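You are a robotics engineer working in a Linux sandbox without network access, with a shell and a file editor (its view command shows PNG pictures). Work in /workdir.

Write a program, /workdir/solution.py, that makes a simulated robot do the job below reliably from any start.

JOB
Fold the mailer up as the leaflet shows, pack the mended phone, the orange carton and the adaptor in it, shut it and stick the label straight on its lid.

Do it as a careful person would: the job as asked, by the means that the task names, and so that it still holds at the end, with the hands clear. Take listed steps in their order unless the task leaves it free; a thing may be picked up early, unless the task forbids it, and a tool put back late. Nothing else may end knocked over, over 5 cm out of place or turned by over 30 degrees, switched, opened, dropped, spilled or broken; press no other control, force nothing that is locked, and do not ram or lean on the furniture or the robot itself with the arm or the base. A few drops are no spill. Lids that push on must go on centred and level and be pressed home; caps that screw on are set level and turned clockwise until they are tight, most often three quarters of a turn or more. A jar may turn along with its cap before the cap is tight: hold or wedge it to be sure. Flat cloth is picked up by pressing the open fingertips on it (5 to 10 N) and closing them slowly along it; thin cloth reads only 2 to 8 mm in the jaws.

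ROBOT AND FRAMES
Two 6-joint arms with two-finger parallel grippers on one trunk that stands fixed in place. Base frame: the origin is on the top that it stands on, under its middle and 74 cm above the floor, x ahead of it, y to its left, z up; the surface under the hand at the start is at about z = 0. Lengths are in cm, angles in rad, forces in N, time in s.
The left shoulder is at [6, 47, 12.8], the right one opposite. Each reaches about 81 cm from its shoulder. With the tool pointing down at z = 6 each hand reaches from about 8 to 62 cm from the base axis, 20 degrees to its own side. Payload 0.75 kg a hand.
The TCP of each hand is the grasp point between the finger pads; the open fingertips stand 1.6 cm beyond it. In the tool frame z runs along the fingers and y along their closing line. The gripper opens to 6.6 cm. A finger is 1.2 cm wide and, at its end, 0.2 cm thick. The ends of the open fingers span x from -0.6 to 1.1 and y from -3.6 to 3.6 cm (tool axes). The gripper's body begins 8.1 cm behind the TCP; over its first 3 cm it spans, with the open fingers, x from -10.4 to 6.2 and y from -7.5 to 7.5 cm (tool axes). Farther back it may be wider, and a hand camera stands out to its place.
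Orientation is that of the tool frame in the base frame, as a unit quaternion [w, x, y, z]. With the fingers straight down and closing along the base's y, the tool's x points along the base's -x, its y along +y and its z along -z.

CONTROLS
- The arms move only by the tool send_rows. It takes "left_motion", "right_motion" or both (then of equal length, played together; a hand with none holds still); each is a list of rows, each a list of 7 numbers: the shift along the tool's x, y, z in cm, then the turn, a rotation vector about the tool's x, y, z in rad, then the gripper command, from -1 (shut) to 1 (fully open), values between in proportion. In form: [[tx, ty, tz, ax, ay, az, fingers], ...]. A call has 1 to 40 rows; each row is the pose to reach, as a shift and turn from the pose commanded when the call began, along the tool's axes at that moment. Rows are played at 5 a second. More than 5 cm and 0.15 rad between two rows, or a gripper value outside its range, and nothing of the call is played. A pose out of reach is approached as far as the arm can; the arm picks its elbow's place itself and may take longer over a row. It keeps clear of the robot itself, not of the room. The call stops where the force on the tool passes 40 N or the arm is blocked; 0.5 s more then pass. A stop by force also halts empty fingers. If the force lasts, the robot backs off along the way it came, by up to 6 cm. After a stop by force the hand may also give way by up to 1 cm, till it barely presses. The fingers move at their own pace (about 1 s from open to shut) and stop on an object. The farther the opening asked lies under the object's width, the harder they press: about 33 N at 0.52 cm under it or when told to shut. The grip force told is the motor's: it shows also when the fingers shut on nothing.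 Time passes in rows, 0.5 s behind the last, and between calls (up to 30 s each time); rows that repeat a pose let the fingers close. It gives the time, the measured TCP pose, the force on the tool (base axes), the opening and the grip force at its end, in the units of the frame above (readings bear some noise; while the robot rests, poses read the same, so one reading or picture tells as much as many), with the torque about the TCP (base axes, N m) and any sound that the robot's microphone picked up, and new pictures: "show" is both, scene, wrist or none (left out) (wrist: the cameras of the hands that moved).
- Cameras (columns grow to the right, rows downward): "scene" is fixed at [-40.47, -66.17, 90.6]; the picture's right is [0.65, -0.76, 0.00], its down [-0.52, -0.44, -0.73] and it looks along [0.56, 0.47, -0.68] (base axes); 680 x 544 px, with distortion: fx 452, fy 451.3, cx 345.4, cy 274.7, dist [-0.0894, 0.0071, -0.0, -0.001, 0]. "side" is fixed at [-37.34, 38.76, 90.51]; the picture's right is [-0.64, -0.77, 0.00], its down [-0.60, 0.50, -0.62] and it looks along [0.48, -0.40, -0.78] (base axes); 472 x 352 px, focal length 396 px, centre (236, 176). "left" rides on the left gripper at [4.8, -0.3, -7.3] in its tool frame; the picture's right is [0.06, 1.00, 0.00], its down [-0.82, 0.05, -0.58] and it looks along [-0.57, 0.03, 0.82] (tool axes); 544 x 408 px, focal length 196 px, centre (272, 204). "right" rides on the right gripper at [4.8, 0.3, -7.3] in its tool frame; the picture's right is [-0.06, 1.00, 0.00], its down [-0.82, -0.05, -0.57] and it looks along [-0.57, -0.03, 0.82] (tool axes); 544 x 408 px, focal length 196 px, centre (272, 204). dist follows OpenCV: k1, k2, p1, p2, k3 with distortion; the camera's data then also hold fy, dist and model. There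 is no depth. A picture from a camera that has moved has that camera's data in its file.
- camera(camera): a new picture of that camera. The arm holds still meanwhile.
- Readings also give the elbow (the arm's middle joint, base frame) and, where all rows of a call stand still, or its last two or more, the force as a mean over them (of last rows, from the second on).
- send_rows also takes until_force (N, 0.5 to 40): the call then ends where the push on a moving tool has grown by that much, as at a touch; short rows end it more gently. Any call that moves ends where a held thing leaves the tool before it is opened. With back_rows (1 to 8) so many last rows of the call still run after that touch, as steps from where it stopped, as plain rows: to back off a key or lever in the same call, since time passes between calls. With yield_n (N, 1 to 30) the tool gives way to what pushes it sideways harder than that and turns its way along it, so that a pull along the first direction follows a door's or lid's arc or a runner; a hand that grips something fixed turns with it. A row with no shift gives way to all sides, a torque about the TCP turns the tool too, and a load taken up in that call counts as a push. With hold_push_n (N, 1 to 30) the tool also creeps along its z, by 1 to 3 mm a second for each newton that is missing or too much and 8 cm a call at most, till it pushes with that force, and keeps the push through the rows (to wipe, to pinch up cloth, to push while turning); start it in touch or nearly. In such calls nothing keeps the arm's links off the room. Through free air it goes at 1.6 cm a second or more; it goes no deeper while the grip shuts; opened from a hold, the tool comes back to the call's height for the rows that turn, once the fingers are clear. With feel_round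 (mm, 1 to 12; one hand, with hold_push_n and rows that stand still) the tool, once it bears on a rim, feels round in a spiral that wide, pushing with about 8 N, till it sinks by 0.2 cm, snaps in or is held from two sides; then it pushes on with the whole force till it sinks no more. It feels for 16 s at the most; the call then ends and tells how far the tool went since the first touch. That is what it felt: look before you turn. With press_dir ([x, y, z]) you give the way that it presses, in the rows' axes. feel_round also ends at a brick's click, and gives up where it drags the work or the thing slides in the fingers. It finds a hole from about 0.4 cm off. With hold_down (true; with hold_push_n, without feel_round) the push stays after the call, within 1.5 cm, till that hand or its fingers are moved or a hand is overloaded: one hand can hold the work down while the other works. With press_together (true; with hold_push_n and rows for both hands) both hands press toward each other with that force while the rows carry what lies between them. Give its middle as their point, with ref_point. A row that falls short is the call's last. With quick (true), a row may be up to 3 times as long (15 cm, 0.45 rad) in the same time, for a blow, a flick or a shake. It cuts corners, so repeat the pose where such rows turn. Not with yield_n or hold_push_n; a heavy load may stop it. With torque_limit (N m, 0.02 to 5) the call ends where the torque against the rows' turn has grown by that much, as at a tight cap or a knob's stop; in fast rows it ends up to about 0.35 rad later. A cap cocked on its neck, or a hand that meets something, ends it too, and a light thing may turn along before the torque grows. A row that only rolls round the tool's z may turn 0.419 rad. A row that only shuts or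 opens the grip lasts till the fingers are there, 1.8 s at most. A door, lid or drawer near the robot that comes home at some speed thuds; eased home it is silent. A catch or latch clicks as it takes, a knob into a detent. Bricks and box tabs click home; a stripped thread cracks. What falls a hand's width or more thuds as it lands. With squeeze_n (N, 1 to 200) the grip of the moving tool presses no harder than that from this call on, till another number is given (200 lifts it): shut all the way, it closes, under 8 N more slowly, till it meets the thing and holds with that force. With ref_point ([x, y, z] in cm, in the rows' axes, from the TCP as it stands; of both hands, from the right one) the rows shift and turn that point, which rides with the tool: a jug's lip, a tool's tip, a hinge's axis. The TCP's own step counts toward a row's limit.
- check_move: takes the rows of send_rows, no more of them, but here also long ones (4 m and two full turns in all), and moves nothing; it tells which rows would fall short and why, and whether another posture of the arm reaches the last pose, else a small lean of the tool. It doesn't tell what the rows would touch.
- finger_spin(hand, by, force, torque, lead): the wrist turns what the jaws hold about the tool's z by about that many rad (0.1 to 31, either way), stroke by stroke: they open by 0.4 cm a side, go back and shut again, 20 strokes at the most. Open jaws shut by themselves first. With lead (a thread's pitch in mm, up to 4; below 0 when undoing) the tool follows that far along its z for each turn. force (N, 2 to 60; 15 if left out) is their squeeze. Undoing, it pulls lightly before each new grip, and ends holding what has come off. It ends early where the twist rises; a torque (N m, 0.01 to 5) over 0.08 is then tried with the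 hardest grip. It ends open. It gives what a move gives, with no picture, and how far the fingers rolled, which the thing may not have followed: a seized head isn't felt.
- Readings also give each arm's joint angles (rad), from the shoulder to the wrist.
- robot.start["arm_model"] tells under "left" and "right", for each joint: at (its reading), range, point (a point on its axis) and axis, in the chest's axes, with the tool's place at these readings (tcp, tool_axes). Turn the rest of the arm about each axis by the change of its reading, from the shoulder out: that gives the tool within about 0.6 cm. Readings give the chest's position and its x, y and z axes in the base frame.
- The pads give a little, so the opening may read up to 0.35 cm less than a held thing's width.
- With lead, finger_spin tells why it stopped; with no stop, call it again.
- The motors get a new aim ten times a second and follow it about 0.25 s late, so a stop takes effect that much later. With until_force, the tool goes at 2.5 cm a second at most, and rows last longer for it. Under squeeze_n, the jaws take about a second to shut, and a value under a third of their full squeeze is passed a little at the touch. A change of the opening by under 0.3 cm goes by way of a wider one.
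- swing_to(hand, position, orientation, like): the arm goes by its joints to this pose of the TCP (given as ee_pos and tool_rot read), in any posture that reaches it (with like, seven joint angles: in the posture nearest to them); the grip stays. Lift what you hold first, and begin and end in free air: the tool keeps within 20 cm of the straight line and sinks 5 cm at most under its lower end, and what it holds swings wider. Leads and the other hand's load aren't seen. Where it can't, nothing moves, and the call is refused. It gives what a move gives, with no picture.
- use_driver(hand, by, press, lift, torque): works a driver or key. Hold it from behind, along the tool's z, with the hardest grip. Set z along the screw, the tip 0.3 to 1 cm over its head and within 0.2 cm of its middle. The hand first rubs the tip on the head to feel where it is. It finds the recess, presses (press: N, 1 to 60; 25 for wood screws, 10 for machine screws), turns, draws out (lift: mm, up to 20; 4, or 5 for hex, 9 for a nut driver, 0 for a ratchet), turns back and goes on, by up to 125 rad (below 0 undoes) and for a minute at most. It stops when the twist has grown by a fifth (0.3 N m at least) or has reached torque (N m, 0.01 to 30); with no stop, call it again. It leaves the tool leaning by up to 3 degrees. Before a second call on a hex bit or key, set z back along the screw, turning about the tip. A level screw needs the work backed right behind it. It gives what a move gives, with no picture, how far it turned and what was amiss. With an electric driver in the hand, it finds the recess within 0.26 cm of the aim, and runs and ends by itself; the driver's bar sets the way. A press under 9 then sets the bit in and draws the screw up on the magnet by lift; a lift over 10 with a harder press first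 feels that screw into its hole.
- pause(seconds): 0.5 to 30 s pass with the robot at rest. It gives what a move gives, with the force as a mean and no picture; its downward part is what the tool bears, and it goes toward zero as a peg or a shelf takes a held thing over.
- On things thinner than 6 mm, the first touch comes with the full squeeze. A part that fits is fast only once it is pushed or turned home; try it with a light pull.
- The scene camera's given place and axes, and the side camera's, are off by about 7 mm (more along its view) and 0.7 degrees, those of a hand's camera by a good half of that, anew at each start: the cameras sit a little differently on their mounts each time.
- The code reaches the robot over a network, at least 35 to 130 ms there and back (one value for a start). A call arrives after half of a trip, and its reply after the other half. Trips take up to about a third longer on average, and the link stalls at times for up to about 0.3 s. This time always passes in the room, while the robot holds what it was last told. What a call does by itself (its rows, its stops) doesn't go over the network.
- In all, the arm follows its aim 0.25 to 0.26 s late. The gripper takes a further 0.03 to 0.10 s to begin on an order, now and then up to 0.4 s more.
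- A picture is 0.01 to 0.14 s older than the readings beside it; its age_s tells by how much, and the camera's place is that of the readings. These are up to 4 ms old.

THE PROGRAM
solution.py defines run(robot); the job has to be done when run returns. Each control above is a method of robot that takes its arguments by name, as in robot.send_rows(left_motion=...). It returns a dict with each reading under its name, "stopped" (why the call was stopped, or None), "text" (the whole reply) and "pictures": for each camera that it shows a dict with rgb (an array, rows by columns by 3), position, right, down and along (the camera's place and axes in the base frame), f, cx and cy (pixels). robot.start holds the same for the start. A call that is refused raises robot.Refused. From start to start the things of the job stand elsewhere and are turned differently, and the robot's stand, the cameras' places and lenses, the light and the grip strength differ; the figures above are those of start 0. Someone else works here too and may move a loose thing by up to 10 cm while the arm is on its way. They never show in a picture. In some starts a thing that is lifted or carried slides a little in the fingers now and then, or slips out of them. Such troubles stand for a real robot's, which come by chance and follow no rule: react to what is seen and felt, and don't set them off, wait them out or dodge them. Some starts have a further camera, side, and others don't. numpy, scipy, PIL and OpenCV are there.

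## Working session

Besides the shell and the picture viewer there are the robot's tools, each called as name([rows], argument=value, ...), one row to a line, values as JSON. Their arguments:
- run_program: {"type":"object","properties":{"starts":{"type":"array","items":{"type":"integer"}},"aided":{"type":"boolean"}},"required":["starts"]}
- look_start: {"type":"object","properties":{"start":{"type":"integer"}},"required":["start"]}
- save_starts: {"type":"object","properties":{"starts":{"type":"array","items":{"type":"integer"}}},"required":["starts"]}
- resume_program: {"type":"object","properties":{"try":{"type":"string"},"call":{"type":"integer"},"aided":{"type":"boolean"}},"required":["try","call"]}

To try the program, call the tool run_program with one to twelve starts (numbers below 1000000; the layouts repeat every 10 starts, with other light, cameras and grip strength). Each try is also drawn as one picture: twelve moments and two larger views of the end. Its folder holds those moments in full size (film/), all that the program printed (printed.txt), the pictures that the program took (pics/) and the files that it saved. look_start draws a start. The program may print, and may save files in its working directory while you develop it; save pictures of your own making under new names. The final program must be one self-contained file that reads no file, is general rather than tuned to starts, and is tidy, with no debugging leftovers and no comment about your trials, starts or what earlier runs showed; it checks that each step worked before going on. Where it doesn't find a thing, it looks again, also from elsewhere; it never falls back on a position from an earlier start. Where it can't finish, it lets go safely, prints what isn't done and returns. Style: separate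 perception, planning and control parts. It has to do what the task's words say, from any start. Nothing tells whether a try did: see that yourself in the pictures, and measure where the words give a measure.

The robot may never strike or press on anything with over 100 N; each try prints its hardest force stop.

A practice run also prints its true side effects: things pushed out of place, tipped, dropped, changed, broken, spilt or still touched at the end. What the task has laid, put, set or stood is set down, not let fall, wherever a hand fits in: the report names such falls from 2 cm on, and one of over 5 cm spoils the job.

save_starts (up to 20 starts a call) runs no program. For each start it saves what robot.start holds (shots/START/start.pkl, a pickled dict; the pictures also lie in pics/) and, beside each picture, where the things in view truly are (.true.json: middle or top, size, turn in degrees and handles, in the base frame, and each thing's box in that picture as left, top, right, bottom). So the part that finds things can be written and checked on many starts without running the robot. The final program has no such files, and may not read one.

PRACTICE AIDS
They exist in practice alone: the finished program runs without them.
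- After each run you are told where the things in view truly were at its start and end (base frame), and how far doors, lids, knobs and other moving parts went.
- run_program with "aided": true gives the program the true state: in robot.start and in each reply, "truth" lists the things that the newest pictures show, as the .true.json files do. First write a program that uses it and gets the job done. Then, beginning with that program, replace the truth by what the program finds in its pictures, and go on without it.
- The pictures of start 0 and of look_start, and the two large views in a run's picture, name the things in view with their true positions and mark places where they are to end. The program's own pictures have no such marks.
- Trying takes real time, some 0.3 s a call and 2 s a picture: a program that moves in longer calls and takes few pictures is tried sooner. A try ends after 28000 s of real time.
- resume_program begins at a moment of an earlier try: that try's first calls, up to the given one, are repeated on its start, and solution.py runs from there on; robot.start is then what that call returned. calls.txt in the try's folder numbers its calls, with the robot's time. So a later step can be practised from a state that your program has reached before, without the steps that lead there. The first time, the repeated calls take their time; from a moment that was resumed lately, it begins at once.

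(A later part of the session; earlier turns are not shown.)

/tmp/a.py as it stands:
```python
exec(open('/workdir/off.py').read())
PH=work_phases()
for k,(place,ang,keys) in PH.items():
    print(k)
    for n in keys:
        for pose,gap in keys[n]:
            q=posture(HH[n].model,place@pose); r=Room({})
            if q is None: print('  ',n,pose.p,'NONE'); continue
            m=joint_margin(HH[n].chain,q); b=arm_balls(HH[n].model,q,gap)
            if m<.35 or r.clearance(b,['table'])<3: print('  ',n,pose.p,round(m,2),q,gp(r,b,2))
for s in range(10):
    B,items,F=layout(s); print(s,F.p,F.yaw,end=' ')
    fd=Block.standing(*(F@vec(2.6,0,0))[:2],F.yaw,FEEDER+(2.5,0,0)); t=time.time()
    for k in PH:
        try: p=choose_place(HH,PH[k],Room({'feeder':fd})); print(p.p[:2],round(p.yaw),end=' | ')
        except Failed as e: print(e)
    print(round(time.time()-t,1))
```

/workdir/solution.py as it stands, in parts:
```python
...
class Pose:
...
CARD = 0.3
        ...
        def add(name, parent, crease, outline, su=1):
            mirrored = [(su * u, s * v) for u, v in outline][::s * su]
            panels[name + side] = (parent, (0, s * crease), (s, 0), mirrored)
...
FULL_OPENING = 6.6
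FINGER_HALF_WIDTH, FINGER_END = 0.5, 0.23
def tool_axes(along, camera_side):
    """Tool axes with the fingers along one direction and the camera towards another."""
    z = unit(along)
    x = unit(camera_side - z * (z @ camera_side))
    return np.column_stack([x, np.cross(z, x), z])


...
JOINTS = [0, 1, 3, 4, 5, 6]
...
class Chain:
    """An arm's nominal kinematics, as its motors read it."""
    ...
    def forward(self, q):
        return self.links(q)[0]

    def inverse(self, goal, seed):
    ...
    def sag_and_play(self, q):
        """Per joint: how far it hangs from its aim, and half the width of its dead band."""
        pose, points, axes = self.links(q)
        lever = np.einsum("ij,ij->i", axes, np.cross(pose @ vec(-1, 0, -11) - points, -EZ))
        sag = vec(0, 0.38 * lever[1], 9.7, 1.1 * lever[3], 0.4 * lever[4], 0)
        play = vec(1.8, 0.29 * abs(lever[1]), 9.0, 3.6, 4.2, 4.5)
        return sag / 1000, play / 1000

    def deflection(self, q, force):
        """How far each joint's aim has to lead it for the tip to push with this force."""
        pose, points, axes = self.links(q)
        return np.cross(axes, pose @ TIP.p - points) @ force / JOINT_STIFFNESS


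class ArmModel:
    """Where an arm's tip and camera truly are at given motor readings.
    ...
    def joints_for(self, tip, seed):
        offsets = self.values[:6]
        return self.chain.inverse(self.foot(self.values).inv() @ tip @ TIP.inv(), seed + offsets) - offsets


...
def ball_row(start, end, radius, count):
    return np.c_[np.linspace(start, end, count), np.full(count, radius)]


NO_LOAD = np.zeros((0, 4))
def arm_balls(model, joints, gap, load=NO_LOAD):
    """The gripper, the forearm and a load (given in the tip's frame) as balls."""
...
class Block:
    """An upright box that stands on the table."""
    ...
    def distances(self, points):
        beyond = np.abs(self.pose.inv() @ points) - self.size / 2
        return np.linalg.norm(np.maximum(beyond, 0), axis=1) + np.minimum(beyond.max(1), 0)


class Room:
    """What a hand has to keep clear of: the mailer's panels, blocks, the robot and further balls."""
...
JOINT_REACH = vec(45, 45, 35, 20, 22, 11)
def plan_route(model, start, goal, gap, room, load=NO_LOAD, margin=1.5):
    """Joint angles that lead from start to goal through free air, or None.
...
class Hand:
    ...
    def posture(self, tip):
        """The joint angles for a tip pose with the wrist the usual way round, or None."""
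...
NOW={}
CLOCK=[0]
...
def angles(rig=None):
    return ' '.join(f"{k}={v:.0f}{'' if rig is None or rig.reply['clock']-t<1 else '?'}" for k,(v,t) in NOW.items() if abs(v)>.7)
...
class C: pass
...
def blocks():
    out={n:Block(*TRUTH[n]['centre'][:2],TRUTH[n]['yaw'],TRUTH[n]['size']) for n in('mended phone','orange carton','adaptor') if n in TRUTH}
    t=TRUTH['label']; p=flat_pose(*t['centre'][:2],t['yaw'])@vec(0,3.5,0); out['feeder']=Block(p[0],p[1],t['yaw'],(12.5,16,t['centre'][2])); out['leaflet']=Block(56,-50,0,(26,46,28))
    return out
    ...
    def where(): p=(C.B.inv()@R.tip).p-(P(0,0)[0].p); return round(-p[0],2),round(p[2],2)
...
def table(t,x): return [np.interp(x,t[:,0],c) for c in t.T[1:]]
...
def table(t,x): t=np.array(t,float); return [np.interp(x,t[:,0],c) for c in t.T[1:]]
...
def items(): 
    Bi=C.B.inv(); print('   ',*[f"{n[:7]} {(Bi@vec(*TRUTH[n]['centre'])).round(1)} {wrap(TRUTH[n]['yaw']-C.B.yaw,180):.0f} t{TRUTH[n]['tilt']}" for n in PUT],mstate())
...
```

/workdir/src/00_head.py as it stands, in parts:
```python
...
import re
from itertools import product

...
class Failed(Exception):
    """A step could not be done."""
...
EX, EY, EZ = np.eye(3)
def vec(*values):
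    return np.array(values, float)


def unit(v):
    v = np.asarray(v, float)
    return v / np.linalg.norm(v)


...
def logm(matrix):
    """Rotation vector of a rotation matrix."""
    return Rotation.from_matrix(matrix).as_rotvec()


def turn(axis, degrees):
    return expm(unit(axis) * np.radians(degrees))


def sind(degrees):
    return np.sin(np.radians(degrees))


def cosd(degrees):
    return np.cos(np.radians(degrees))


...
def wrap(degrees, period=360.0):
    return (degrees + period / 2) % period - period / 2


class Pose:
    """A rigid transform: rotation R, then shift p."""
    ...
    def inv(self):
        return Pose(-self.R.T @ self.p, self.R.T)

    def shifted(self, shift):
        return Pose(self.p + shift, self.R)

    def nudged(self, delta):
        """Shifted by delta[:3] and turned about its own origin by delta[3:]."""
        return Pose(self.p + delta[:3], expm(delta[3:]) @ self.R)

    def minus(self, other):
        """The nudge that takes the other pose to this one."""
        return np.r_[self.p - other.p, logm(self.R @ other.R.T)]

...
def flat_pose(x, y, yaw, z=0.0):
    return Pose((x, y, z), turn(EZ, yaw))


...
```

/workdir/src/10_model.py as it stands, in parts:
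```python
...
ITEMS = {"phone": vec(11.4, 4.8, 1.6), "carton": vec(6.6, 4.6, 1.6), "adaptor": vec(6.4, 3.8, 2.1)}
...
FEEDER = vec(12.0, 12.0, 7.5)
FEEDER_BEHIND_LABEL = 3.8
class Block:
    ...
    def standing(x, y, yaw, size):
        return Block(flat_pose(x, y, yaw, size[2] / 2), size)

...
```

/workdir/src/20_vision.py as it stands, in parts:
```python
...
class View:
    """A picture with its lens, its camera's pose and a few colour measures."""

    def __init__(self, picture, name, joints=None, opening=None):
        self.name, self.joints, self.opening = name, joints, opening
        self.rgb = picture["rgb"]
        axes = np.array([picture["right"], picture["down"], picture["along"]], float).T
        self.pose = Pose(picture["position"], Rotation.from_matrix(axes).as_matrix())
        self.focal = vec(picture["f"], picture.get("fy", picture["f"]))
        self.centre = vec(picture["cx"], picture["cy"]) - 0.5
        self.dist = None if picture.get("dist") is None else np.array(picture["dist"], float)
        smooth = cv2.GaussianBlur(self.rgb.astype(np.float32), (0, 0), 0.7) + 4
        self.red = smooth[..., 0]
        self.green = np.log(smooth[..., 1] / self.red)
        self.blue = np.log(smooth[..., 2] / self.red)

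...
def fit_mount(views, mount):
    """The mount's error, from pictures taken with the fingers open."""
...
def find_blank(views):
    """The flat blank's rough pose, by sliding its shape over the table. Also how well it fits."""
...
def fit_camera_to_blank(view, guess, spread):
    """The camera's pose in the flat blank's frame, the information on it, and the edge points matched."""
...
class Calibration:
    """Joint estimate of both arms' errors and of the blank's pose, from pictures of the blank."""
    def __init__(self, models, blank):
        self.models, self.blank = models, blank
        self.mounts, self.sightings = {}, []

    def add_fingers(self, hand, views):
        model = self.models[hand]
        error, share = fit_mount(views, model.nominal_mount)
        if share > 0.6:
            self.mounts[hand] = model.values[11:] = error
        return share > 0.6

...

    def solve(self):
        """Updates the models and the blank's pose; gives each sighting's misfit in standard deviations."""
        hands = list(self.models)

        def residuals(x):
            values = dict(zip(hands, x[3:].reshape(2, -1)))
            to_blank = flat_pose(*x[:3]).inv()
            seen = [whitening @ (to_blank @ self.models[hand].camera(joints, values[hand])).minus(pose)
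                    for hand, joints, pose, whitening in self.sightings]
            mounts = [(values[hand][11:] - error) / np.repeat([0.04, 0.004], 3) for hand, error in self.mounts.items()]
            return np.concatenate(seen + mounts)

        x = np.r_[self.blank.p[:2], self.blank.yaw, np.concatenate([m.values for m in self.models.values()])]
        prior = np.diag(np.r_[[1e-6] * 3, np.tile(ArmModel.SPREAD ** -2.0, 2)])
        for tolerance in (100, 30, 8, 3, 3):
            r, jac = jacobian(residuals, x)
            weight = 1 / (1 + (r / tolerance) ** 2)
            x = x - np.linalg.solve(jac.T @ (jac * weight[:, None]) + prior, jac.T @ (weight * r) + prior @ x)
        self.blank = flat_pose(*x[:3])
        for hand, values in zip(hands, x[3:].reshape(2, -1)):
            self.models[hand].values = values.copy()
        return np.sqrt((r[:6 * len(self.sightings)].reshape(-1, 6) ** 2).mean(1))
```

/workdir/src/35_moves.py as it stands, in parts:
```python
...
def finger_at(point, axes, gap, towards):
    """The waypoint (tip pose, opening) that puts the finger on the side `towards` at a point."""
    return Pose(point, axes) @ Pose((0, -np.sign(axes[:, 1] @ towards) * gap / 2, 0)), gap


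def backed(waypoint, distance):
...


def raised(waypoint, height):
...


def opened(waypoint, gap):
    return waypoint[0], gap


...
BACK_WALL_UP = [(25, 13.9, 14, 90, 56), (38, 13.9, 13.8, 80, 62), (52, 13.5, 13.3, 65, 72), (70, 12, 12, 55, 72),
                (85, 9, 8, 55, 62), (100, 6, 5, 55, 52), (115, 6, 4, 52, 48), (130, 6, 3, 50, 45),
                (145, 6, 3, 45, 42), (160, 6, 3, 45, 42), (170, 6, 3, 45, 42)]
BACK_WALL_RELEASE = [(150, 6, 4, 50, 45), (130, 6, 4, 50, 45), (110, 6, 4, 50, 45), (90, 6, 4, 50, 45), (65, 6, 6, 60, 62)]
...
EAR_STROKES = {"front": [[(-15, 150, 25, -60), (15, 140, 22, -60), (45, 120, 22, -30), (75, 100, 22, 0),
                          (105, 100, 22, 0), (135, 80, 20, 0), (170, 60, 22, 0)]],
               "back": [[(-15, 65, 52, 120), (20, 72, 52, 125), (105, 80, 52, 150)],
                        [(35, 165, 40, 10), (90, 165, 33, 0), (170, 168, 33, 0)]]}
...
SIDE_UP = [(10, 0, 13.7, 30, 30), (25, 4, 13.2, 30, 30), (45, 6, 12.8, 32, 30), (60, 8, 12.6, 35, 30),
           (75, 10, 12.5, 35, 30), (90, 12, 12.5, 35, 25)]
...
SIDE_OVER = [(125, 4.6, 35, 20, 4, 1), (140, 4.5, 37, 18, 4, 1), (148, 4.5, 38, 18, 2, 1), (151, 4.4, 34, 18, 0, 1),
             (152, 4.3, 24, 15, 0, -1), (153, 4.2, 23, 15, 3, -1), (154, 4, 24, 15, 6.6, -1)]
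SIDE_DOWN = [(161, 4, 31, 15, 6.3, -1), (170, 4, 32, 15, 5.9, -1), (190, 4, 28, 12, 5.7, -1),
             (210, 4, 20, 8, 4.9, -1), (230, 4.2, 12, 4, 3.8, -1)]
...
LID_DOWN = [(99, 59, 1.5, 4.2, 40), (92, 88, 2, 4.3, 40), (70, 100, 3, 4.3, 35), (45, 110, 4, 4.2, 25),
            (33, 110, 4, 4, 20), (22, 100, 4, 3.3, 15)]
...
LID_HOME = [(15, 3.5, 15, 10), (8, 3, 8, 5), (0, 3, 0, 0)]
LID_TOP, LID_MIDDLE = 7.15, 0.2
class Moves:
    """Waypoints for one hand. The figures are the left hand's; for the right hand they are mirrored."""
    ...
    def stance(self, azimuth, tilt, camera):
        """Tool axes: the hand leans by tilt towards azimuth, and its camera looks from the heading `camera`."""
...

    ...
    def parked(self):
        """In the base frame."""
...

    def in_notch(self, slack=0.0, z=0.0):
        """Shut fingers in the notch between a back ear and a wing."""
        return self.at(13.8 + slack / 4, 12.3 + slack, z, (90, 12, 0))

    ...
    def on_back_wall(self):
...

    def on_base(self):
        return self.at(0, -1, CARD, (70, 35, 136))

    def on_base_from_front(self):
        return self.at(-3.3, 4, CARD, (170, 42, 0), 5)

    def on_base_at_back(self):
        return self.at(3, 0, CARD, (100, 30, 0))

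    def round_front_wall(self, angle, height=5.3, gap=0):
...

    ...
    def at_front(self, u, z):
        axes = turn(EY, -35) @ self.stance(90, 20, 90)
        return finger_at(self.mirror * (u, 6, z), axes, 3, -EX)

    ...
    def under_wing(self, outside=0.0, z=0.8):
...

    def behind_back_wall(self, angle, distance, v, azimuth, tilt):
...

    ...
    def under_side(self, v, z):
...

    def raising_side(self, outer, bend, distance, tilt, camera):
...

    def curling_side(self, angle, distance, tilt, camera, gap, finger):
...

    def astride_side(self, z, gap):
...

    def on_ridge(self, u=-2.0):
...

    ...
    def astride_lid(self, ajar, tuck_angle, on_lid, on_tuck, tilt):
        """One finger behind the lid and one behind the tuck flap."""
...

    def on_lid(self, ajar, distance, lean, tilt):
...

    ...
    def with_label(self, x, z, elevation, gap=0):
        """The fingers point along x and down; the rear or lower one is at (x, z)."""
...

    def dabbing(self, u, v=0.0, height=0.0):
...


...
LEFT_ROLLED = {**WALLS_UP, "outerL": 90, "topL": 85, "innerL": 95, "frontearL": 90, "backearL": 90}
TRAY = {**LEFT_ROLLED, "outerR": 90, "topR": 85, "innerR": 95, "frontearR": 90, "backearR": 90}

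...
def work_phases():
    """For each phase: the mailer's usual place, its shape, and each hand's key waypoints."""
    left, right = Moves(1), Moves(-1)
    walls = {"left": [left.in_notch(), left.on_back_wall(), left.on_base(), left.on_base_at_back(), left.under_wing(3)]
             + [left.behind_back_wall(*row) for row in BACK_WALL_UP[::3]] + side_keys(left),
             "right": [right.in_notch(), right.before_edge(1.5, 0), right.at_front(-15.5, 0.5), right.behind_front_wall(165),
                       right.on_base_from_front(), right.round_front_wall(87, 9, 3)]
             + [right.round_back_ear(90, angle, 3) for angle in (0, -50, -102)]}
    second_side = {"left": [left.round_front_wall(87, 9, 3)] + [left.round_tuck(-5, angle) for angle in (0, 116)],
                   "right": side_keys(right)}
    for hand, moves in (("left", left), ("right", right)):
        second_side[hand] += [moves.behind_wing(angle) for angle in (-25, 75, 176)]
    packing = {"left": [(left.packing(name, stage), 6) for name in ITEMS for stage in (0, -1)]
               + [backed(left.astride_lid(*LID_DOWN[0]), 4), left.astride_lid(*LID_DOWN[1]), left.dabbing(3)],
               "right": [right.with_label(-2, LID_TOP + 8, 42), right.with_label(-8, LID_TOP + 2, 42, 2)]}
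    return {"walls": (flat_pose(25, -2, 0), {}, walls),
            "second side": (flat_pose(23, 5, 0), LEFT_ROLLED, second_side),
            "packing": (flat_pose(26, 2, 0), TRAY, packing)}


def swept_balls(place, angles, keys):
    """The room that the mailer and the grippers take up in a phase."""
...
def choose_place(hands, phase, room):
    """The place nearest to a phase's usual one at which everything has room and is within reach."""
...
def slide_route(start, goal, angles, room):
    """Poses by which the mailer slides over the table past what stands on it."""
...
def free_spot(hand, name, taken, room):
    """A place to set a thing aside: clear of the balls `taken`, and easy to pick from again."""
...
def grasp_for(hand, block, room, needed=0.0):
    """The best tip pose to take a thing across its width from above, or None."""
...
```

```bash
cd /workdir; python3 - <<'E'
p='/workdir/src/35_moves.py'; s=open(p).read()
s=s.replace("self.stance(90, 20, 90)\n        return finger_at(self.mirror * (u, 6, z)","self.stance(90, 25, 90)\n        return finger_at(self.mirror * (u, 7, z)").replace("self.at(0, -1, CARD, (70, 35, 136))","self.at(0, -2, CARD, (70, 35, 136))").replace("self.at(3, 0, CARD, (100, 30, 0))","self.at(3, -1, CARD, (100, 30, 0))").replace("(170, 42, 0), 5)","(165, 42, 0), 5)").replace("flat_pose(26, 2, 0)","flat_pose(28, 2, 0)")
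s=s.replace('''    def in_notch(self''','''    def over_blank(self):
        """Varied poses from which the hand's camera sees the blank, in base axes from its middle."""
        return [self.at(4, 4, 20, (0, 0, 180), FULL_OPENING), self.at(4, 12, 12, (160, 30, 117), FULL_OPENING),
                self.at(12, 4, 15, (0, 0, 59), FULL_OPENING), self.at(6, 12, 11, (29, 32, 31), FULL_OPENING),
                self.at(8, -4, 13, (90, 31, 180), FULL_OPENING)]

    def lookouts(self):
        """Poses, in the base frame, from which the hand's camera looks down on its side of the table."""
        return [self.at(x, y, 22, (azimuth, 25, azimuth + 180), FULL_OPENING)
                for x, y, azimuth in ((22, 29, -50), (27, 42, -15), (10, 22, -80), (30, 15, -50))]

    def in_notch(self''')
open(p,'w').write(s)
E
cat > src/40_control.py <<'E'


# =============================================================================
# Control
# =============================================================================

HANDS = {"left": 1, "right": -1}
ROW_TIME = 0.2


def read_pose(reply, hand):
    w, x, y, z = reply[hand + "_tool_rot"]
    return Pose(reply[hand + "_ee_pos"], Rotation.from_quat([x, y, z, w]).as_matrix())


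class Hand:
    """One arm: its model, its latest readings, what it was told and what is wanted of it."""

    def __init__(self, start, name):
        self.name, self.side, self.moves = name, HANDS[name], Moves(HANDS[name])
        self.chain = Chain(start, name)
        camera = View(start["pictures"][name], name).pose
        self.model = ArmModel(self.chain, read_pose(start, name).inv() @ camera)
        self.read(start)
        self.accept_place()
        self.gap, self.load = self.opening, NO_LOAD

    def read(self, reply):
        self.read_tcp = read_pose(reply, self.name)
        self.joints = self.chain.inverse(self.read_tcp, np.array(reply[self.name + "_joint angles"])[JOINTS])
        self.force = vec(*reply[self.name + "_wrist_force"])
        self.opening = reply[self.name + "_opening"]

    def accept_place(self):
        """After a stop the robot aims at about where it stands."""
        self.aim, self.aim_known, self.wanted = self.read_tcp, False, self.joints.copy()
        self.lean, self.push = np.zeros(6), np.zeros(3)

    @property
    def tip(self):
        return self.model.tip(self.joints)

    @property
    def goal(self):
        return self.model.tip(self.wanted)

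    def balls(self):
        return arm_balls(self.model, self.joints, self.opening, self.load)

    def aim_for(self, joints):
        """The TCP pose to command so that the joints, with their sag and friction, get to these angles."""
        step = joints - self.wanted
        self.lean = np.where(np.abs(step) > 3e-4, np.sign(step), self.lean)
        self.wanted = joints
        sag, play = self.chain.sag_and_play(joints)
        lead = self.chain.deflection(joints, self.push)
        self.lean = np.where(np.abs(lead) > 0.2 * play, np.sign(lead), self.lean)
        return self.chain.forward(joints - sag + self.lean * play + lead)

    def solve(self, tip, seed):
        joints, limits = self.model.joints_for(tip, seed), self.chain.limits
        if (np.abs(self.model.tip(joints).minus(tip)).max() > 0.02
                or (joints < limits[:, 0] + 0.04).any() or (joints > limits[:, 1] - 0.04).any()):
            raise Failed(f"the {self.name} hand cannot reach {tip.p.round(1)}")
        return joints

    def line(self, waypoints, speed):
        """Rows (joints, opening) along straight lines through waypoints (tip pose, opening)."""
        rows, pose, joints, gap = [], self.goal, self.wanted, self.gap
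        for end, end_gap in waypoints:
            delta = end.minus(pose)
            count = int(max(np.linalg.norm(delta[:3]) / min(speed * ROW_TIME, 3.0), np.linalg.norm(delta[3:]) / 0.1,
                            abs(end_gap - gap) / 1.4)) + 1
            for k in range(1, count + 1):
                joints = self.solve(pose.nudged(delta * k / count), joints)
                rows.append((joints, gap + (end_gap - gap) * k / count))
            pose, gap = end, end_gap
        return rows

    def through(self, route, gap, speed):
        """Rows along straight lines in joint space."""
        rows, joints = [], self.wanted
        for end in route:
            count = int(np.linalg.norm((end - joints) * JOINT_REACH) / (speed * ROW_TIME)) + 1
            rows += [(joints + (end - joints) * k / count, gap) for k in range(1, count + 1)]
            joints = end
        return rows


class Rig:
    """Both arms, the cameras and the microphone."""

    def __init__(self, robot):
        self.robot = robot
        self.hands = {name: Hand(robot.start, name) for name in HANDS}
        self.fixed_cameras = {name: None for name in robot.start["pictures"] if name not in HANDS}
        self.clicks = 0

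    def call(self, control, **arguments):
        try:
            reply = getattr(self.robot, control)(**arguments)
        except self.robot.Refused as refusal:
            raise Failed(f"{control} was refused: {refusal}") from None
        if control != "camera":
            for hand in self.hands.values():
                hand.read(reply)
        self.clicks += sum(line.count("click") for line in reply["text"].split("\n") if "heard" in line)
        return reply

    def look(self, name):
        view = View(self.call("camera", camera=name)["pictures"][name], name)
        view.arms = np.vstack([hand.balls() for hand in self.hands.values()])
        if name in HANDS:
            hand = self.hands[name]
            view.joints, view.opening, view.pose = hand.joints, hand.opening, hand.model.camera(hand.joints)
        else:
            view.pose = self.fixed_cameras[name] or view.pose
        return view

    def look_all(self):
        return [self.look(name) for name in [*self.fixed_cameras, *self.hands]]

    def wait(self, seconds):
        self.call("pause", seconds=seconds)

    def swing(self, hand, tip):
        """Goes through free air by the joints; this also makes the commanded pose known."""
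        joints = hand.model.joints_for(tip, hand.wanted)
        aim = hand.aim_for(joints)
        x, y, z, w = Rotation.from_matrix(aim.R).as_quat().tolist()
        reply = self.call("swing_to", hand=hand.name, position=aim.p.tolist(), orientation=[w, x, y, z],
                          like=np.insert(joints, 2, 0.0).tolist())
        hand.aim, hand.aim_known = aim, True
        if reply["stopped"]:
            hand.accept_place()
            raise Failed(f"the {hand.name} hand was stopped: {reply['stopped']}")

    def play(self, paths):
        """Plays rows (joints, opening) for one hand or both together."""
        rows, last = [], {hand: hand.aim for hand in paths}
        for k in range(max(len(path) for path in paths.values())):
            row = {hand: path[min(k, len(path) - 1)] for hand, path in paths.items()}
            aims = {hand: hand.aim_for(joints) for hand, (joints, _) in row.items()}
            steps = {hand: aims[hand].minus(last[hand]) for hand in paths}
            parts = int(max(max(np.linalg.norm(d[:3]) / 4.8, np.linalg.norm(d[3:]) / 0.145) for d in steps.values())) + 1
            rows += [{hand: (last[hand].nudged(steps[hand] * i / parts), row[hand][1]) for hand in paths}
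                     for i in range(1, parts + 1)]
            last = aims
        try:
            while rows:
                rows = self.send(rows)
        except Failed:
            for hand in paths:
                hand.accept_place()
            raise

    def send(self, rows):
        """Sends the first of these rows {hand: (aim, opening)} and gives back those that are left."""
        motions = {}
        for hand in rows[0]:
            to_tool, motion = hand.aim.inv(), []
            for row in rows[:40]:
                hand.aim, hand.gap = row[hand]
                step = to_tool @ hand.aim
                motion.append([*step.p.tolist(), *logm(step.R).tolist(), float(np.clip(2 * hand.gap / FULL_OPENING - 1, -1, 1))])
            motions[hand.name + "_motion"] = motion
        reply = self.call("send_rows", **motions)
        if reply["stopped"] and "left the tool" in reply["stopped"] and not any(len(hand.load) for hand in rows[0]):
            # A panel that slides off empty fingers is no reason to stop.
            rows = rows[int(re.search(r"stopped in row (\d+)", reply["text"]).group(1)) - 1:]
            for hand in rows[0]:
                hand.aim, hand.aim_known = hand.read_tcp, False
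            return [{hand: (hand.aim.nudged(aim.minus(hand.aim) / 2), gap) for hand, (aim, gap) in rows[0].items()}] + rows
        if reply["stopped"] or "out of reach" in reply["text"]:
            raise Failed(f"a move ended early: {reply['stopped'] or 'out of reach'}")
        return rows[40:]
E
cat > src/50_job.py <<'E'


# =============================================================================
# The job
# =============================================================================

BASE_FRAME = Pose()


class Worker:
    """Looks, moves and holds, with what is known of the table kept up to date."""

    def __init__(self, robot):
        self.rig = Rig(robot)
        self.left, self.right = self.rig.hands["left"], self.rig.hands["right"]
        self.mailer, self.blocks, self.label = Mailer(), {}, None
        self.holder = None

    # -- looking --

    def observe(self, **expected):
        """Updates the mailer's pose and shape; `expected` are the angles that the last move should have left."""
        self.mailer.track(self.rig.look_all(), expected)

    def angle(self, panel):
        return self.mailer.angles.get(panel, 0.0)

    # -- moving --

    def other(self, hand):
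        return self.left if hand is self.right else self.right

    def room(self, hand, but=None):
        return Room({name: block for name, block in self.blocks.items() if name != but},
                    self.mailer.pose, self.mailer.angles, [self.other(hand).balls()])

    def go(self, hand, *waypoints, speed=8.0, frame=None):
        """Straight through waypoints, which are in the mailer's frame unless another is given."""
        frame = frame or self.mailer.pose
        self.rig.play({hand: hand.line([(frame @ pose, gap) for pose, gap in waypoints], speed)})

    def travel(self, hand, waypoint, frame=None, but=None):
        """Through free air, round whatever is in the way."""
        tip, gap = (frame or self.mailer.pose) @ waypoint[0], waypoint[1]
        joints = posture(hand.model, tip)
        route = joints is not None and plan_route(hand.model, hand.wanted, joints, max(gap, hand.opening),
                                                  self.room(hand, but), hand.load)
        if not route:
            raise Failed(f"the {hand.name} hand has no way to {tip.p.round(1)}")
        self.rig.play({hand: hand.through(route, gap, 22)})
        if not hand.aim_known:
            self.rig.swing(hand, tip)

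    def stay(self, hand, gap=None, push=None, rows=2):
        """Changes the opening or the force with which the hand pushes, without moving it."""
        hand.push = hand.push if push is None else push
        self.go(hand, *[(hand.goal, hand.gap if gap is None else gap)] * rows, frame=BASE_FRAME)

    def draw_back(self, hand, distance, rise=0.0):
        """Stops pushing, rises a little and backs away along the fingers."""
        hand.push = np.zeros(3)
        start = raised((hand.goal, hand.gap), rise)
        self.go(hand, start, backed(start, distance), speed=12, frame=BASE_FRAME)

    def park(self, hand):
        pose, gap = hand.moves.parked()
        self.travel(hand, (pose, 0 if len(hand.load) else gap), BASE_FRAME)

    # -- holding the mailer --

    def press(self, hand, waypoint, force=12):
        """Sets the fingertips on a spot and keeps pushing down."""
        pose, gap = waypoint
        corner = np.abs(pose.R[2, :2]) @ (FINGER_HALF_WIDTH, FINGER_END + gap / 2)
        self.travel(hand, backed(raised(waypoint, 1.8), 1.8))
        self.go(hand, raised(waypoint, corner + 0.5), speed=15)
        self.go(hand, raised(waypoint, corner - 0.15), speed=3)
        self.stay(hand, push=-force * EZ)

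    def hold_wall(self, hand):
        """This hand pinches the front wall and holds it upright; then the other one lets go."""
        if self.holder is not hand:
            angle = self.angle("front")
            self.travel(hand, hand.moves.round_front_wall(angle, 9, 3))
            self.go(hand, hand.moves.round_front_wall(angle, gap=3))
            self.stay(hand, gap=0, rows=3)
            if not 0.1 < hand.opening < 0.7:
                raise Failed("the front wall is not in the fingers")
            self.let_go_of_wall()
            self.holder = hand
        self.lean_wall(87)

    def lean_wall(self, angle):
        self.holder.push = self.mailer.pose.R @ vec(3 * (angle > 90), 0, -10)
        self.go(self.holder, *[self.holder.moves.round_front_wall(angle)] * 2)

    def let_go_of_wall(self):
        hand, self.holder = self.holder, None
        if hand:
            self.stay(hand, push=np.zeros(3), rows=1)
            self.stay(hand, gap=3, rows=1)
            self.draw_back(hand, 4.5)

    def stand_back(self, keep_hold):
        """Takes the hands away from the work after something went wrong."""
        for hand in sorted(self.rig.hands.values(), key=lambda hand: hand is self.holder):
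            if hand is self.holder and keep_hold and 0.1 < hand.opening < 0.7:
                continue
            if hand is self.holder:
                self.holder = None
            for move in (lambda: self.stay(hand, hand.gap if len(hand.load) else max(hand.gap, hand.opening + 1), np.zeros(3)),
                         lambda: self.draw_back(hand, 5, 0.5), lambda: self.park(hand)):
                try:
                    move()
                except Failed as trouble:
                    print(f"While standing back: {trouble}.")

    def attempt(self, title, step, done, tries=4):
        """Does a step until its check passes."""
        for attempt in range(tries):
            try:
                step()
                if done():
                    return
                print(f"{title}: not yet as it should be.")
            except Failed as trouble:
                print(f"{title}: {trouble}.")
            self.stand_back(keep_hold=attempt < 2)
            self.mailer.search(self.rig.look_all())
            if done():
                return
        raise Failed(f"{tries} tries did not do it")


class Job(Worker):
    """The steps of the job."""

    def __init__(self, robot):
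        super().__init__(robot)
        self.phases = work_phases()
        self.calibrated, self.places, self.packed, self.clicked = False, {}, set(), set()
        self.carried, self.labelled = None, False

    def steps(self):
        """(title, action, check) in the order of the work."""
        left, right, angle = self.left, self.right, self.angle

        def side(hand):
            s = hand.moves.suffix
            return [(f"turn the {hand.name} {wall} ear in", partial(self.fold_ear, hand, wall),
                     lambda name=wall + "ear" + s: angle(name) > 80) for wall in ("back", "front")] + [
                (f"roll the {hand.name} side over", partial(self.roll_side, hand),
                 lambda: hand in self.clicked and angle("outer" + s) > 80)]

        def wing(hand):
            return (f"fold the {hand.name} wing", partial(self.fold_wing, hand), lambda: angle("wing" + hand.moves.suffix) > 85)

        def place(phase, move):
            return f"bring the mailer to its place for the {phase}", partial(move, phase), partial(self.in_place, phase)

        return [("find the mailer and the things", self.survey, lambda: self.calibrated and len(self.blocks) == 4),
                place("walls", self.drag_blank),
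                ("lift the front edge", self.lift_front_edge, lambda: angle("back") > 8 or angle("front") > 15),
                ("crease the front wall", self.crease_front_wall, lambda: angle("front") > 15),
                ("fold the back wall", self.fold_back_wall, lambda: angle("back") > 60),
                ("fold the front wall", self.fold_front_wall, lambda: angle("front") > 60),
                ("prop the back wall", self.prop_back_wall, lambda: angle("backearR") < -35),
                *side(left), place("second side", partial(self.shift_mailer, left)), *side(right),
                wing(right), wing(left),
                ("fold the tuck flap", self.fold_tuck, lambda: angle("tuck") > 45),
                place("packing", partial(self.shift_mailer, right)),
                *[(f"pack the {name}", partial(self.pack, name), lambda name=name: name in self.packed) for name in ITEMS],
                ("shut the lid", self.shut_lid, lambda: angle("back") + angle("lid") > 174),
                ("stick the label on", self.stick_label, lambda: self.labelled)]

    # -- finding things --

    def survey(self):
        for hand in self.rig.hands.values():
            self.rig.swing(hand, hand.moves.parked()[0])
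        if not self.calibrated:
            self.calibrate()
        self.find_label()
        self.find_items(list(ITEMS))

    def calibrate(self):
        """Finds the flat blank, and uses it to measure the errors of the arms and the cameras."""
        blank, _ = find_blank(self.rig.look_all())
        calibration = Calibration({name: hand.model for name, hand in self.rig.hands.items()}, blank)
        centre = Pose((np.clip(blank.p[0], 18, 28), np.clip(blank.p[1], -10, 5), 0))
        for hand in self.rig.hands.values():
            views = []
            for waypoint in hand.moves.over_blank():
                self.go(hand, waypoint, speed=20, frame=centre)
                views.append(self.rig.look(hand.name))
            self.go(hand, raised((hand.goal, hand.gap), 10), hand.moves.parked(), speed=20, frame=BASE_FRAME)
            if not calibration.add_hand(hand.name, views):
                raise Failed(f"the {hand.name} camera's pictures do not fit the blank")
        for name in self.rig.fixed_cameras:
            self.rig.fixed_cameras[name] = calibration.fixed_camera(self.rig.look(name))
        self.mailer.pose, self.calibrated = calibration.blank, True

    def lookout_views(self, hand):
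        """Pictures from ever more places."""
        views = [self.rig.look(name) for name in self.rig.fixed_cameras]
        for waypoint in hand.moves.lookouts():
            self.travel(hand, waypoint, BASE_FRAME)
            views.append(self.rig.look(hand.name))
            yield views

    def find_items(self, names):
        for views in self.lookout_views(self.left):
            found = {name: locate_item(name, views) for name in names}
            self.blocks.update({name: block for name, block in found.items() if block})
            names = [name for name in names if not found[name]]
            if not names:
                return
        raise Failed(f"the {names[0]} is nowhere to be seen")

    def find_label(self):
        for views in self.lookout_views(self.right):
            if self.note_label(locate_label(views)):
                return
        raise Failed("the label is nowhere to be seen")

    def note_label(self, label):
        if label:
            self.label = label
            self.blocks["feeder"] = Block.standing(*(label @ vec(FEEDER_BEHIND_LABEL - 1.2, 0, 0))[:2], label.yaw, FEEDER + (2.4, 0, 0))
        return label

    # -- bringing the mailer to where it is worked on --

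    def in_place(self, phase):
        if phase not in self.places:
            return False
        off = self.mailer.pose.minus(self.places[phase])
        return np.linalg.norm(off[:2]) < 1.2 and abs(np.degrees(off[5])) < 4

    def drag_blank(self, phase):
        """Clears the way, and draws the flat blank along with a hand in the notch on either side."""
        fixed = Room({"feeder": self.blocks["feeder"]})
        places = {name: choose_place(self.rig.hands, each, fixed) for name, each in self.phases.items()}
        self.places[phase] = places[phase]
        route = slide_route(self.mailer.pose, places[phase], {}, fixed)
        taken = np.vstack([swept_balls(places[name], *each[1:]) for name, each in self.phases.items()]
                          + [swept_balls(pose, {}, {"left": [self.left.moves.in_notch()]}) for pose in [self.mailer.pose] + route])
        for name in ITEMS:
            if (self.blocks[name].distances(taken[:, :3]) - taken[:, 3]).min() < 1.5:
                spot = free_spot(self.left, name, taken, self.room(self.left, but=name))
                self.pick(name)
                self.set_down(spot)
        hands = self.rig.hands.values()
        for hand in hands:
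            self.travel(hand, hand.moves.in_notch(2, 5))
        self.observe()

        def both(waypoints, speed):
            self.rig.play({hand: hand.line(waypoints(hand), speed) for hand in hands})

        def in_notch(hand, place, slack, z):
            return place @ hand.moves.in_notch(slack, z)[0], 0

        start = self.mailer.pose
        both(lambda hand: [in_notch(hand, start, 1.2, 1)], 12)
        both(lambda hand: [in_notch(hand, start, 1.2, -0.3)], 3)
        floor = {hand: hand.tip.p[2] - 0.12 for hand in hands}
        route = slide_route(start, places[phase], {}, fixed)
        both(lambda hand: [in_notch(hand, place, 0, floor[hand]) for place in [start] + route], 5)
        both(lambda hand: [in_notch(hand, places[phase], 0.6, 0.5), in_notch(hand, places[phase], 1, 8)], 8)
        self.mailer.pose = places[phase]
        self.observe()

    def shift_mailer(self, hand, phase):
        """Slides the mailer along by its front wall."""
        room = Room({name: block for name, block in self.blocks.items() if name not in self.packed})
        self.places[phase] = place = choose_place(self.rig.hands, self.phases[phase], room)
        self.hold_wall(hand)
        self.park(self.other(hand))
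        self.stay(hand, push=np.zeros(3), rows=1)
        self.observe(front=87)
        grip = self.mailer.pose.inv() @ hand.goal
        route = slide_route(self.mailer.pose, place, self.mailer.angles, room)
        self.go(hand, *[(pose @ grip, 0) for pose in route], speed=6, frame=BASE_FRAME)
        self.mailer.pose = place
        self.observe()

    # -- folding --

    def lift_front_edge(self):
        """With the back wall held down, a finger's pad on the cut front edge tips the blank up about the back crease."""
        hand, edge = self.right, self.right.moves.before_edge
        self.press(self.left, self.left.moves.on_back_wall())
        self.travel(hand, edge(1.5, 4))
        self.observe()

        def offset():
            u, _, z = (self.mailer.pose.inv() @ hand.tip).p - edge(0, 0)[0].p
            return -u, z

        for top in (30, 54):
            self.go(hand, edge(1.5, 4), edge(0.9, 0.7), speed=15)
            self.go(hand, edge(0.9, -0.4), speed=3)
            floor = offset()[1]
            self.go(hand, edge(-1.45, floor - 0.1), speed=2)
            touch = offset()[0]
            self.go(hand, *[edge(touch - (1.8 if angle < 32 else 0.7), floor, angle) for angle in range(6, top + 1, 6)], speed=10)
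            self.go(hand, *[edge(touch + 0.2 * k, floor, top * (1 - k / 8)) for k in range(1, 5)], edge(1.5, floor, 0.35 * top), speed=10)
        self.observe(base=15, back=15)

    def crease_front_wall(self):
        """Bends the front wall just so far that a finger gets under it again once the base lies flat."""
        hand, moves = self.right, self.right.moves
        self.travel(hand, moves.at_front(-15, 6))
        self.go(hand, moves.at_front(-14.5, 0.7), moves.at_front(-12, 0.7), speed=10)
        self.draw_back(self.left, 5, 2)
        self.press(self.left, self.left.moves.on_base())
        self.mailer.angles["base"] = 0
        self.go(hand, *map(moves.behind_front_wall, np.linspace(8, 68, 5)))
        self.go(hand, *map(moves.behind_front_wall, np.linspace(68, 15, 4)), moves.at_front(-15.5, 2), moves.at_front(-15.5, 8), speed=12)
        self.observe(base=0, front=30, back=15)

    def fold_back_wall(self):
        """Pressing the base down lifts the lid; a hand gets under its wing and folds the back wall far over."""
        hand, moves = self.left, self.left.moves
        self.draw_back(hand, 6, 2)
        self.travel(hand, moves.under_wing(3, 6))
        self.observe(base=self.angle("back"))
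        self.press(self.right, self.right.moves.on_base_from_front())
        self.observe(base=0)
        self.go(hand, moves.under_wing(3), moves.under_wing())
        self.go(hand, *[moves.behind_back_wall(*row) for row in BACK_WALL_UP])
        self.rig.wait(2)
        self.go(hand, *[moves.behind_back_wall(*row) for row in BACK_WALL_RELEASE])
        self.go(hand, (hand.goal.shifted(self.mailer.pose.R @ vec(3, 14, 4)), 0), speed=12, frame=BASE_FRAME)
        self.observe(back=72)

    def fold_front_wall(self):
        hand, moves = self.right, self.right.moves
        self.draw_back(hand, 2, 2)
        self.travel(hand, moves.at_front(-15.5, 5))
        self.observe()
        self.press(self.left, self.left.moves.on_base_at_back())
        self.observe(base=0)
        self.go(hand, moves.at_front(-15, 3), moves.at_front(-14.5, 0.6), moves.at_front(-12.3, 0.6), speed=10)
        self.go(hand, *map(moves.behind_front_wall, np.linspace(8, 135, 10)))
        self.draw_back(self.left, 9, 2)
        self.go(hand, *map(moves.behind_front_wall, np.linspace(135, 165, 4)))
        self.go(hand, *map(moves.behind_front_wall, np.linspace(165, 60, 7)), moves.at_front(-12, 10), speed=12)
        self.observe(front=74)

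    def prop_back_wall(self):
        """Bends the right back ear backwards: it then stands on the table and keeps the back wall upright."""
        hand, round_ear = self.right, self.right.moves.round_back_ear
        self.hold_wall(self.left)
        self.travel(hand, backed(round_ear(self.angle("back"), self.angle("backearR"), 3), 5))
        self.observe(front=87)
        wall, ear = self.angle("back"), self.angle("backearR")
        self.go(hand, backed(round_ear(wall, ear, 3), 4), round_ear(wall, ear, 3))
        self.stay(hand, gap=0, rows=3)
        self.go(hand, *[round_ear(92, angle) for angle in np.linspace(ear, -102, 8)], speed=10)
        self.go(hand, *[round_ear(90, angle) for angle in np.linspace(-102, -60, 4)], round_ear(90, -60, 3),
                backed(round_ear(88, -60, 3), 4.5), backed(round_ear(88, -30, 3), 6), backed(round_ear(88, 0, 3), 8), speed=10)
        self.observe(back=84, backearR=-58)

    def fold_ear(self, hand, wall):
        name = wall + "ear" + hand.moves.suffix
        self.hold_wall(self.other(hand))
        for stroke in EAR_STROKES[wall]:
            ear, top = partial(hand.moves.behind_ear, wall, stroke), stroke[-1][0]
            if self.angle(name) > 0.55 * top - 10 and top < 150:
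                continue
            self.travel(hand, ear(self.angle(name) - 20))
            self.go(hand, *map(ear, np.linspace(self.angle(name) - 20, top, 14)), speed=10)
            self.rig.wait(1.5)
            self.go(hand, *map(ear, np.linspace(top, 0.55 * top - 20, 7)), speed=12)
            self.draw_back(hand, 3)
            self.observe(**{name: 0.53 * top})

    def roll_side(self, hand):
        """Raises a side, curls its inner wall down over the ears, squeezes it home and presses the tabs in."""
        moves, holder, s = hand.moves, self.other(hand), hand.moves.suffix
        self.hold_wall(holder)
        self.travel(hand, moves.under_side(26.5, 4))
        self.stay(holder, push=np.zeros(3), rows=1)
        grip = holder.goal
        self.go(holder, (grip.shifted(self.mailer.pose.R @ vec(0.5, 0, 3.2)), 0), frame=BASE_FRAME)
        self.go(hand, moves.under_side(26, 0.3), moves.under_side(24, 0.3))
        self.go(holder, (grip, 0), frame=BASE_FRAME)
        self.stay(holder, push=-10 * EZ)
        self.observe()
        lean = 88 if self.clicked else 95
        self.lean_wall(lean)
        self.observe(front=min(lean, 92))
        clicks = self.rig.clicks
        self.go(hand, *[moves.raising_side(*row) for row in SIDE_UP])
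        self.go(hand, *[moves.curling_side(*row) for row in SIDE_OVER], speed=6)
        self.lean_wall(89)
        self.observe(**{"front": 87, "outer" + s: 90, "top" + s: 45, "inner" + s: 15})
        self.go(hand, *[moves.curling_side(*row) for row in SIDE_DOWN], moves.astride_side(2, 3.5), moves.astride_side(1, 3.5), speed=5)
        self.go(hand, moves.astride_side(1, 2.2), moves.astride_side(1, 1), opened(moves.astride_side(1, 1), 0), speed=4)
        self.stay(hand, gap=3, rows=1)
        self.go(hand, raised((hand.goal, 3), 9), frame=BASE_FRAME)
        self.observe(**{"outer" + s: 90, "top" + s: 75, "inner" + s: 105})
        self.go(hand, raised(moves.on_ridge(), 1.5), raised(moves.on_ridge(), 0.4))
        self.go(hand, moves.on_ridge(), speed=2)
        for force in (12, 25):
            self.stay(hand, push=-force * EZ, rows=3)
        self.draw_back(hand, 4, 2)
        if self.rig.clicks > clicks:
            self.clicked.add(hand)
        self.observe(**{"top" + s: 83, "inner" + s: 97})

    def fold_wing(self, hand):
        name, wing = "wing" + hand.moves.suffix, hand.moves.behind_wing
        self.hold_wall(self.other(hand))
        first = wing(self.angle(name) - 28, self.angle("lid") + self.angle("back") - 86)
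        self.travel(hand, first)
        self.go(hand, *map(wing, np.linspace(self.angle(name) - 20, 176, 22)), wing(176, -18))
        self.rig.wait(2)
        self.go(hand, *[wing(angle, 0) for angle in np.linspace(176, 65, 7)], speed=12)
        self.draw_back(hand, 3)
        self.observe(**{name: 92})

    def fold_tuck(self):
        hand, round_tuck = self.left, self.left.moves.round_tuck
        self.hold_wall(self.right)
        self.travel(hand, backed(round_tuck(self.angle("lid"), self.angle("tuck"), 4), 5))
        self.observe()
        lid, tuck = self.angle("lid") + self.angle("back") - 85, self.angle("tuck")
        self.go(hand, round_tuck(lid, tuck, 4))
        self.stay(hand, gap=0, rows=3)
        self.go(hand, *[round_tuck(*row) for row in np.linspace((lid, tuck), (-5, 114), 9)])
        self.go(hand, *[round_tuck(*row) for row in np.linspace((-5, 114), (-2, 62), 5)], round_tuck(-2, 62, 4),
                backed(round_tuck(-2, 62, 4), 5))
        self.observe(tuck=59)

    # -- packing --

    def pick(self, name):
        """Takes a thing from the table, after a last look from right above it."""
        hand = self.left
        if self.carried:
            return
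        for _ in range(6):
            block = self.blocks[name]
            grasp = grasp_for(hand, block, self.room(hand, but=name))
            if grasp is None:
                self.nudge(name)
                continue
            self.travel(hand, (grasp.shifted(6 * EZ), FULL_OPENING), BASE_FRAME)
            seen = locate_item(name, [self.rig.look(hand.name)], block)
            if seen is None:
                self.find_items([name])
                continue
            self.blocks[name] = seen
            grasp = grasp_for(hand, seen, self.room(hand, but=name))
            if grasp and np.linalg.norm(grasp.minus(hand.goal)[[0, 1, 5]] * (1, 1, 5)) < 1.5:
                break
        else:
            raise Failed(f"the hand finds no way to take the {name}")
        self.go(hand, (grasp.shifted(3.5 * EZ), FULL_OPENING), (grasp, FULL_OPENING), speed=6, frame=BASE_FRAME)
        self.stay(hand, gap=0, rows=3)
        if abs(hand.opening - ITEMS[name][1] + 0.15) > 0.5:
            raise Failed(f"the {name} is not in the fingers")
        self.carried, block = name, self.blocks.pop(name)
        hand.load = Block(hand.tip.inv() @ block.pose, block.size).balls()
        self.go(hand, (grasp.shifted(4 * EZ), 0), frame=BASE_FRAME)

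    def nudge(self, name):
        """Pushes a thing out from where the hand cannot take it."""
        hand, block = self.left, self.blocks[name]
        out = unit((block.pose.p - hand.chain.points[0]) * [1, 1, 0])
        way = block.pose.R[:, 0] * np.sign(block.pose.R[:, 0] @ out)
        start = Pose((*(block.pose.p - way * (block.size[0] / 2 + 1.3))[:2], 0.5), turn(np.cross(EZ, out), 22) @ tool_axes(-EZ, -out))
        self.travel(hand, (start.shifted(9 * EZ), 0), BASE_FRAME)
        self.go(hand, (start, 0), (start.shifted(10 * way), 0), speed=6, frame=BASE_FRAME)
        self.go(hand, (start.shifted(9.5 * way), 0), (start.shifted(9 * way + 8 * EZ), 0), frame=BASE_FRAME)
        self.find_items([name])

    def release(self, gap):
        self.left.load, self.carried = NO_LOAD, None
        self.stay(self.left, gap=gap, rows=3)

    def set_down(self, spot):
        hand, name = self.left, self.carried
        tip = grasp_for(hand, spot, self.room(hand))
        self.travel(hand, (tip.shifted(4 * EZ), 0), BASE_FRAME)
        self.go(hand, (tip.shifted(0.8 * EZ), 0), frame=BASE_FRAME)
        self.go(hand, (tip.shifted(-0.1 * EZ), 0), speed=3, frame=BASE_FRAME)
        self.release(FULL_OPENING)
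        self.blocks[name] = spot
        self.draw_back(hand, 6)

    def pack(self, name):
        hand, way = self.left, partial(self.left.moves.packing, name)
        self.let_go_of_wall()
        if not self.packed:
            self.park(self.right)
        self.pick(name)
        self.travel(hand, (way(0), 0))
        self.observe()
        self.go(hand, (way(1), 0), (way(2), 0), speed=6)
        self.go(hand, (way(3), 0), speed=3)
        clear = -0.3 * EX * (name == "phone")
        gap = ITEMS[name][1] + 0.6
        hand.load = NO_LOAD
        self.go(hand, (way(3).shifted(clear), gap))
        self.release(gap)
        self.go(hand, (way(2).shifted(1.3 * clear + 0.8 * EZ), gap), (way(1), 3), (way(0), 3))
        self.observe()
        self.packed.add(name)

    # -- shutting and labelling --

    def shut_lid(self):
        """The open fingers straddle the crease of lid and tuck flap, and lead the flap in behind the front wall."""
        hand, moves = self.left, self.left.moves
        first = moves.astride_lid(180 - self.angle("back") - self.angle("lid"), self.angle("tuck"), *LID_DOWN[0][2:])
        self.travel(hand, opened(backed(first, 4), 6))
        self.observe()
        self.go(hand, first, speed=6)
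        self.go(hand, *[moves.astride_lid(*row) for a, b in zip(LID_DOWN, LID_DOWN[1:]) for row in np.linspace(a, b, 4)[1:]], speed=6)
        self.go(hand, *[moves.on_lid(*row) for row in LID_HOME], speed=5)
        self.stay(hand, push=-12 * EZ, rows=3)
        self.draw_back(hand, 8, 2)
        self.observe(back=90, lid=90, tuck=88)

    def take_label(self):
        """The front finger flips the label's overhanging end up, and the fingers pinch it."""
        hand = self.right
        at = partial(hand.moves.with_label, elevation=78)
        self.travel(hand, at(-5.2, 5, gap=FULL_OPENING), self.label)
        if not self.note_label(locate_label([self.rig.look(hand.name)], self.label)):
            raise Failed("the label is not where it was")
        self.go(hand, at(-5.3, 3, gap=FULL_OPENING), at(-5.3, -0.9, gap=FULL_OPENING), speed=4, frame=self.label)
        self.go(hand, *[at(x, z, gap=FULL_OPENING) for x, z in ((-4.6, -0.9), (-4.2, -0.5), (-3.8, 0.2), (-3.2, 0.7), (-2.6, 1))],
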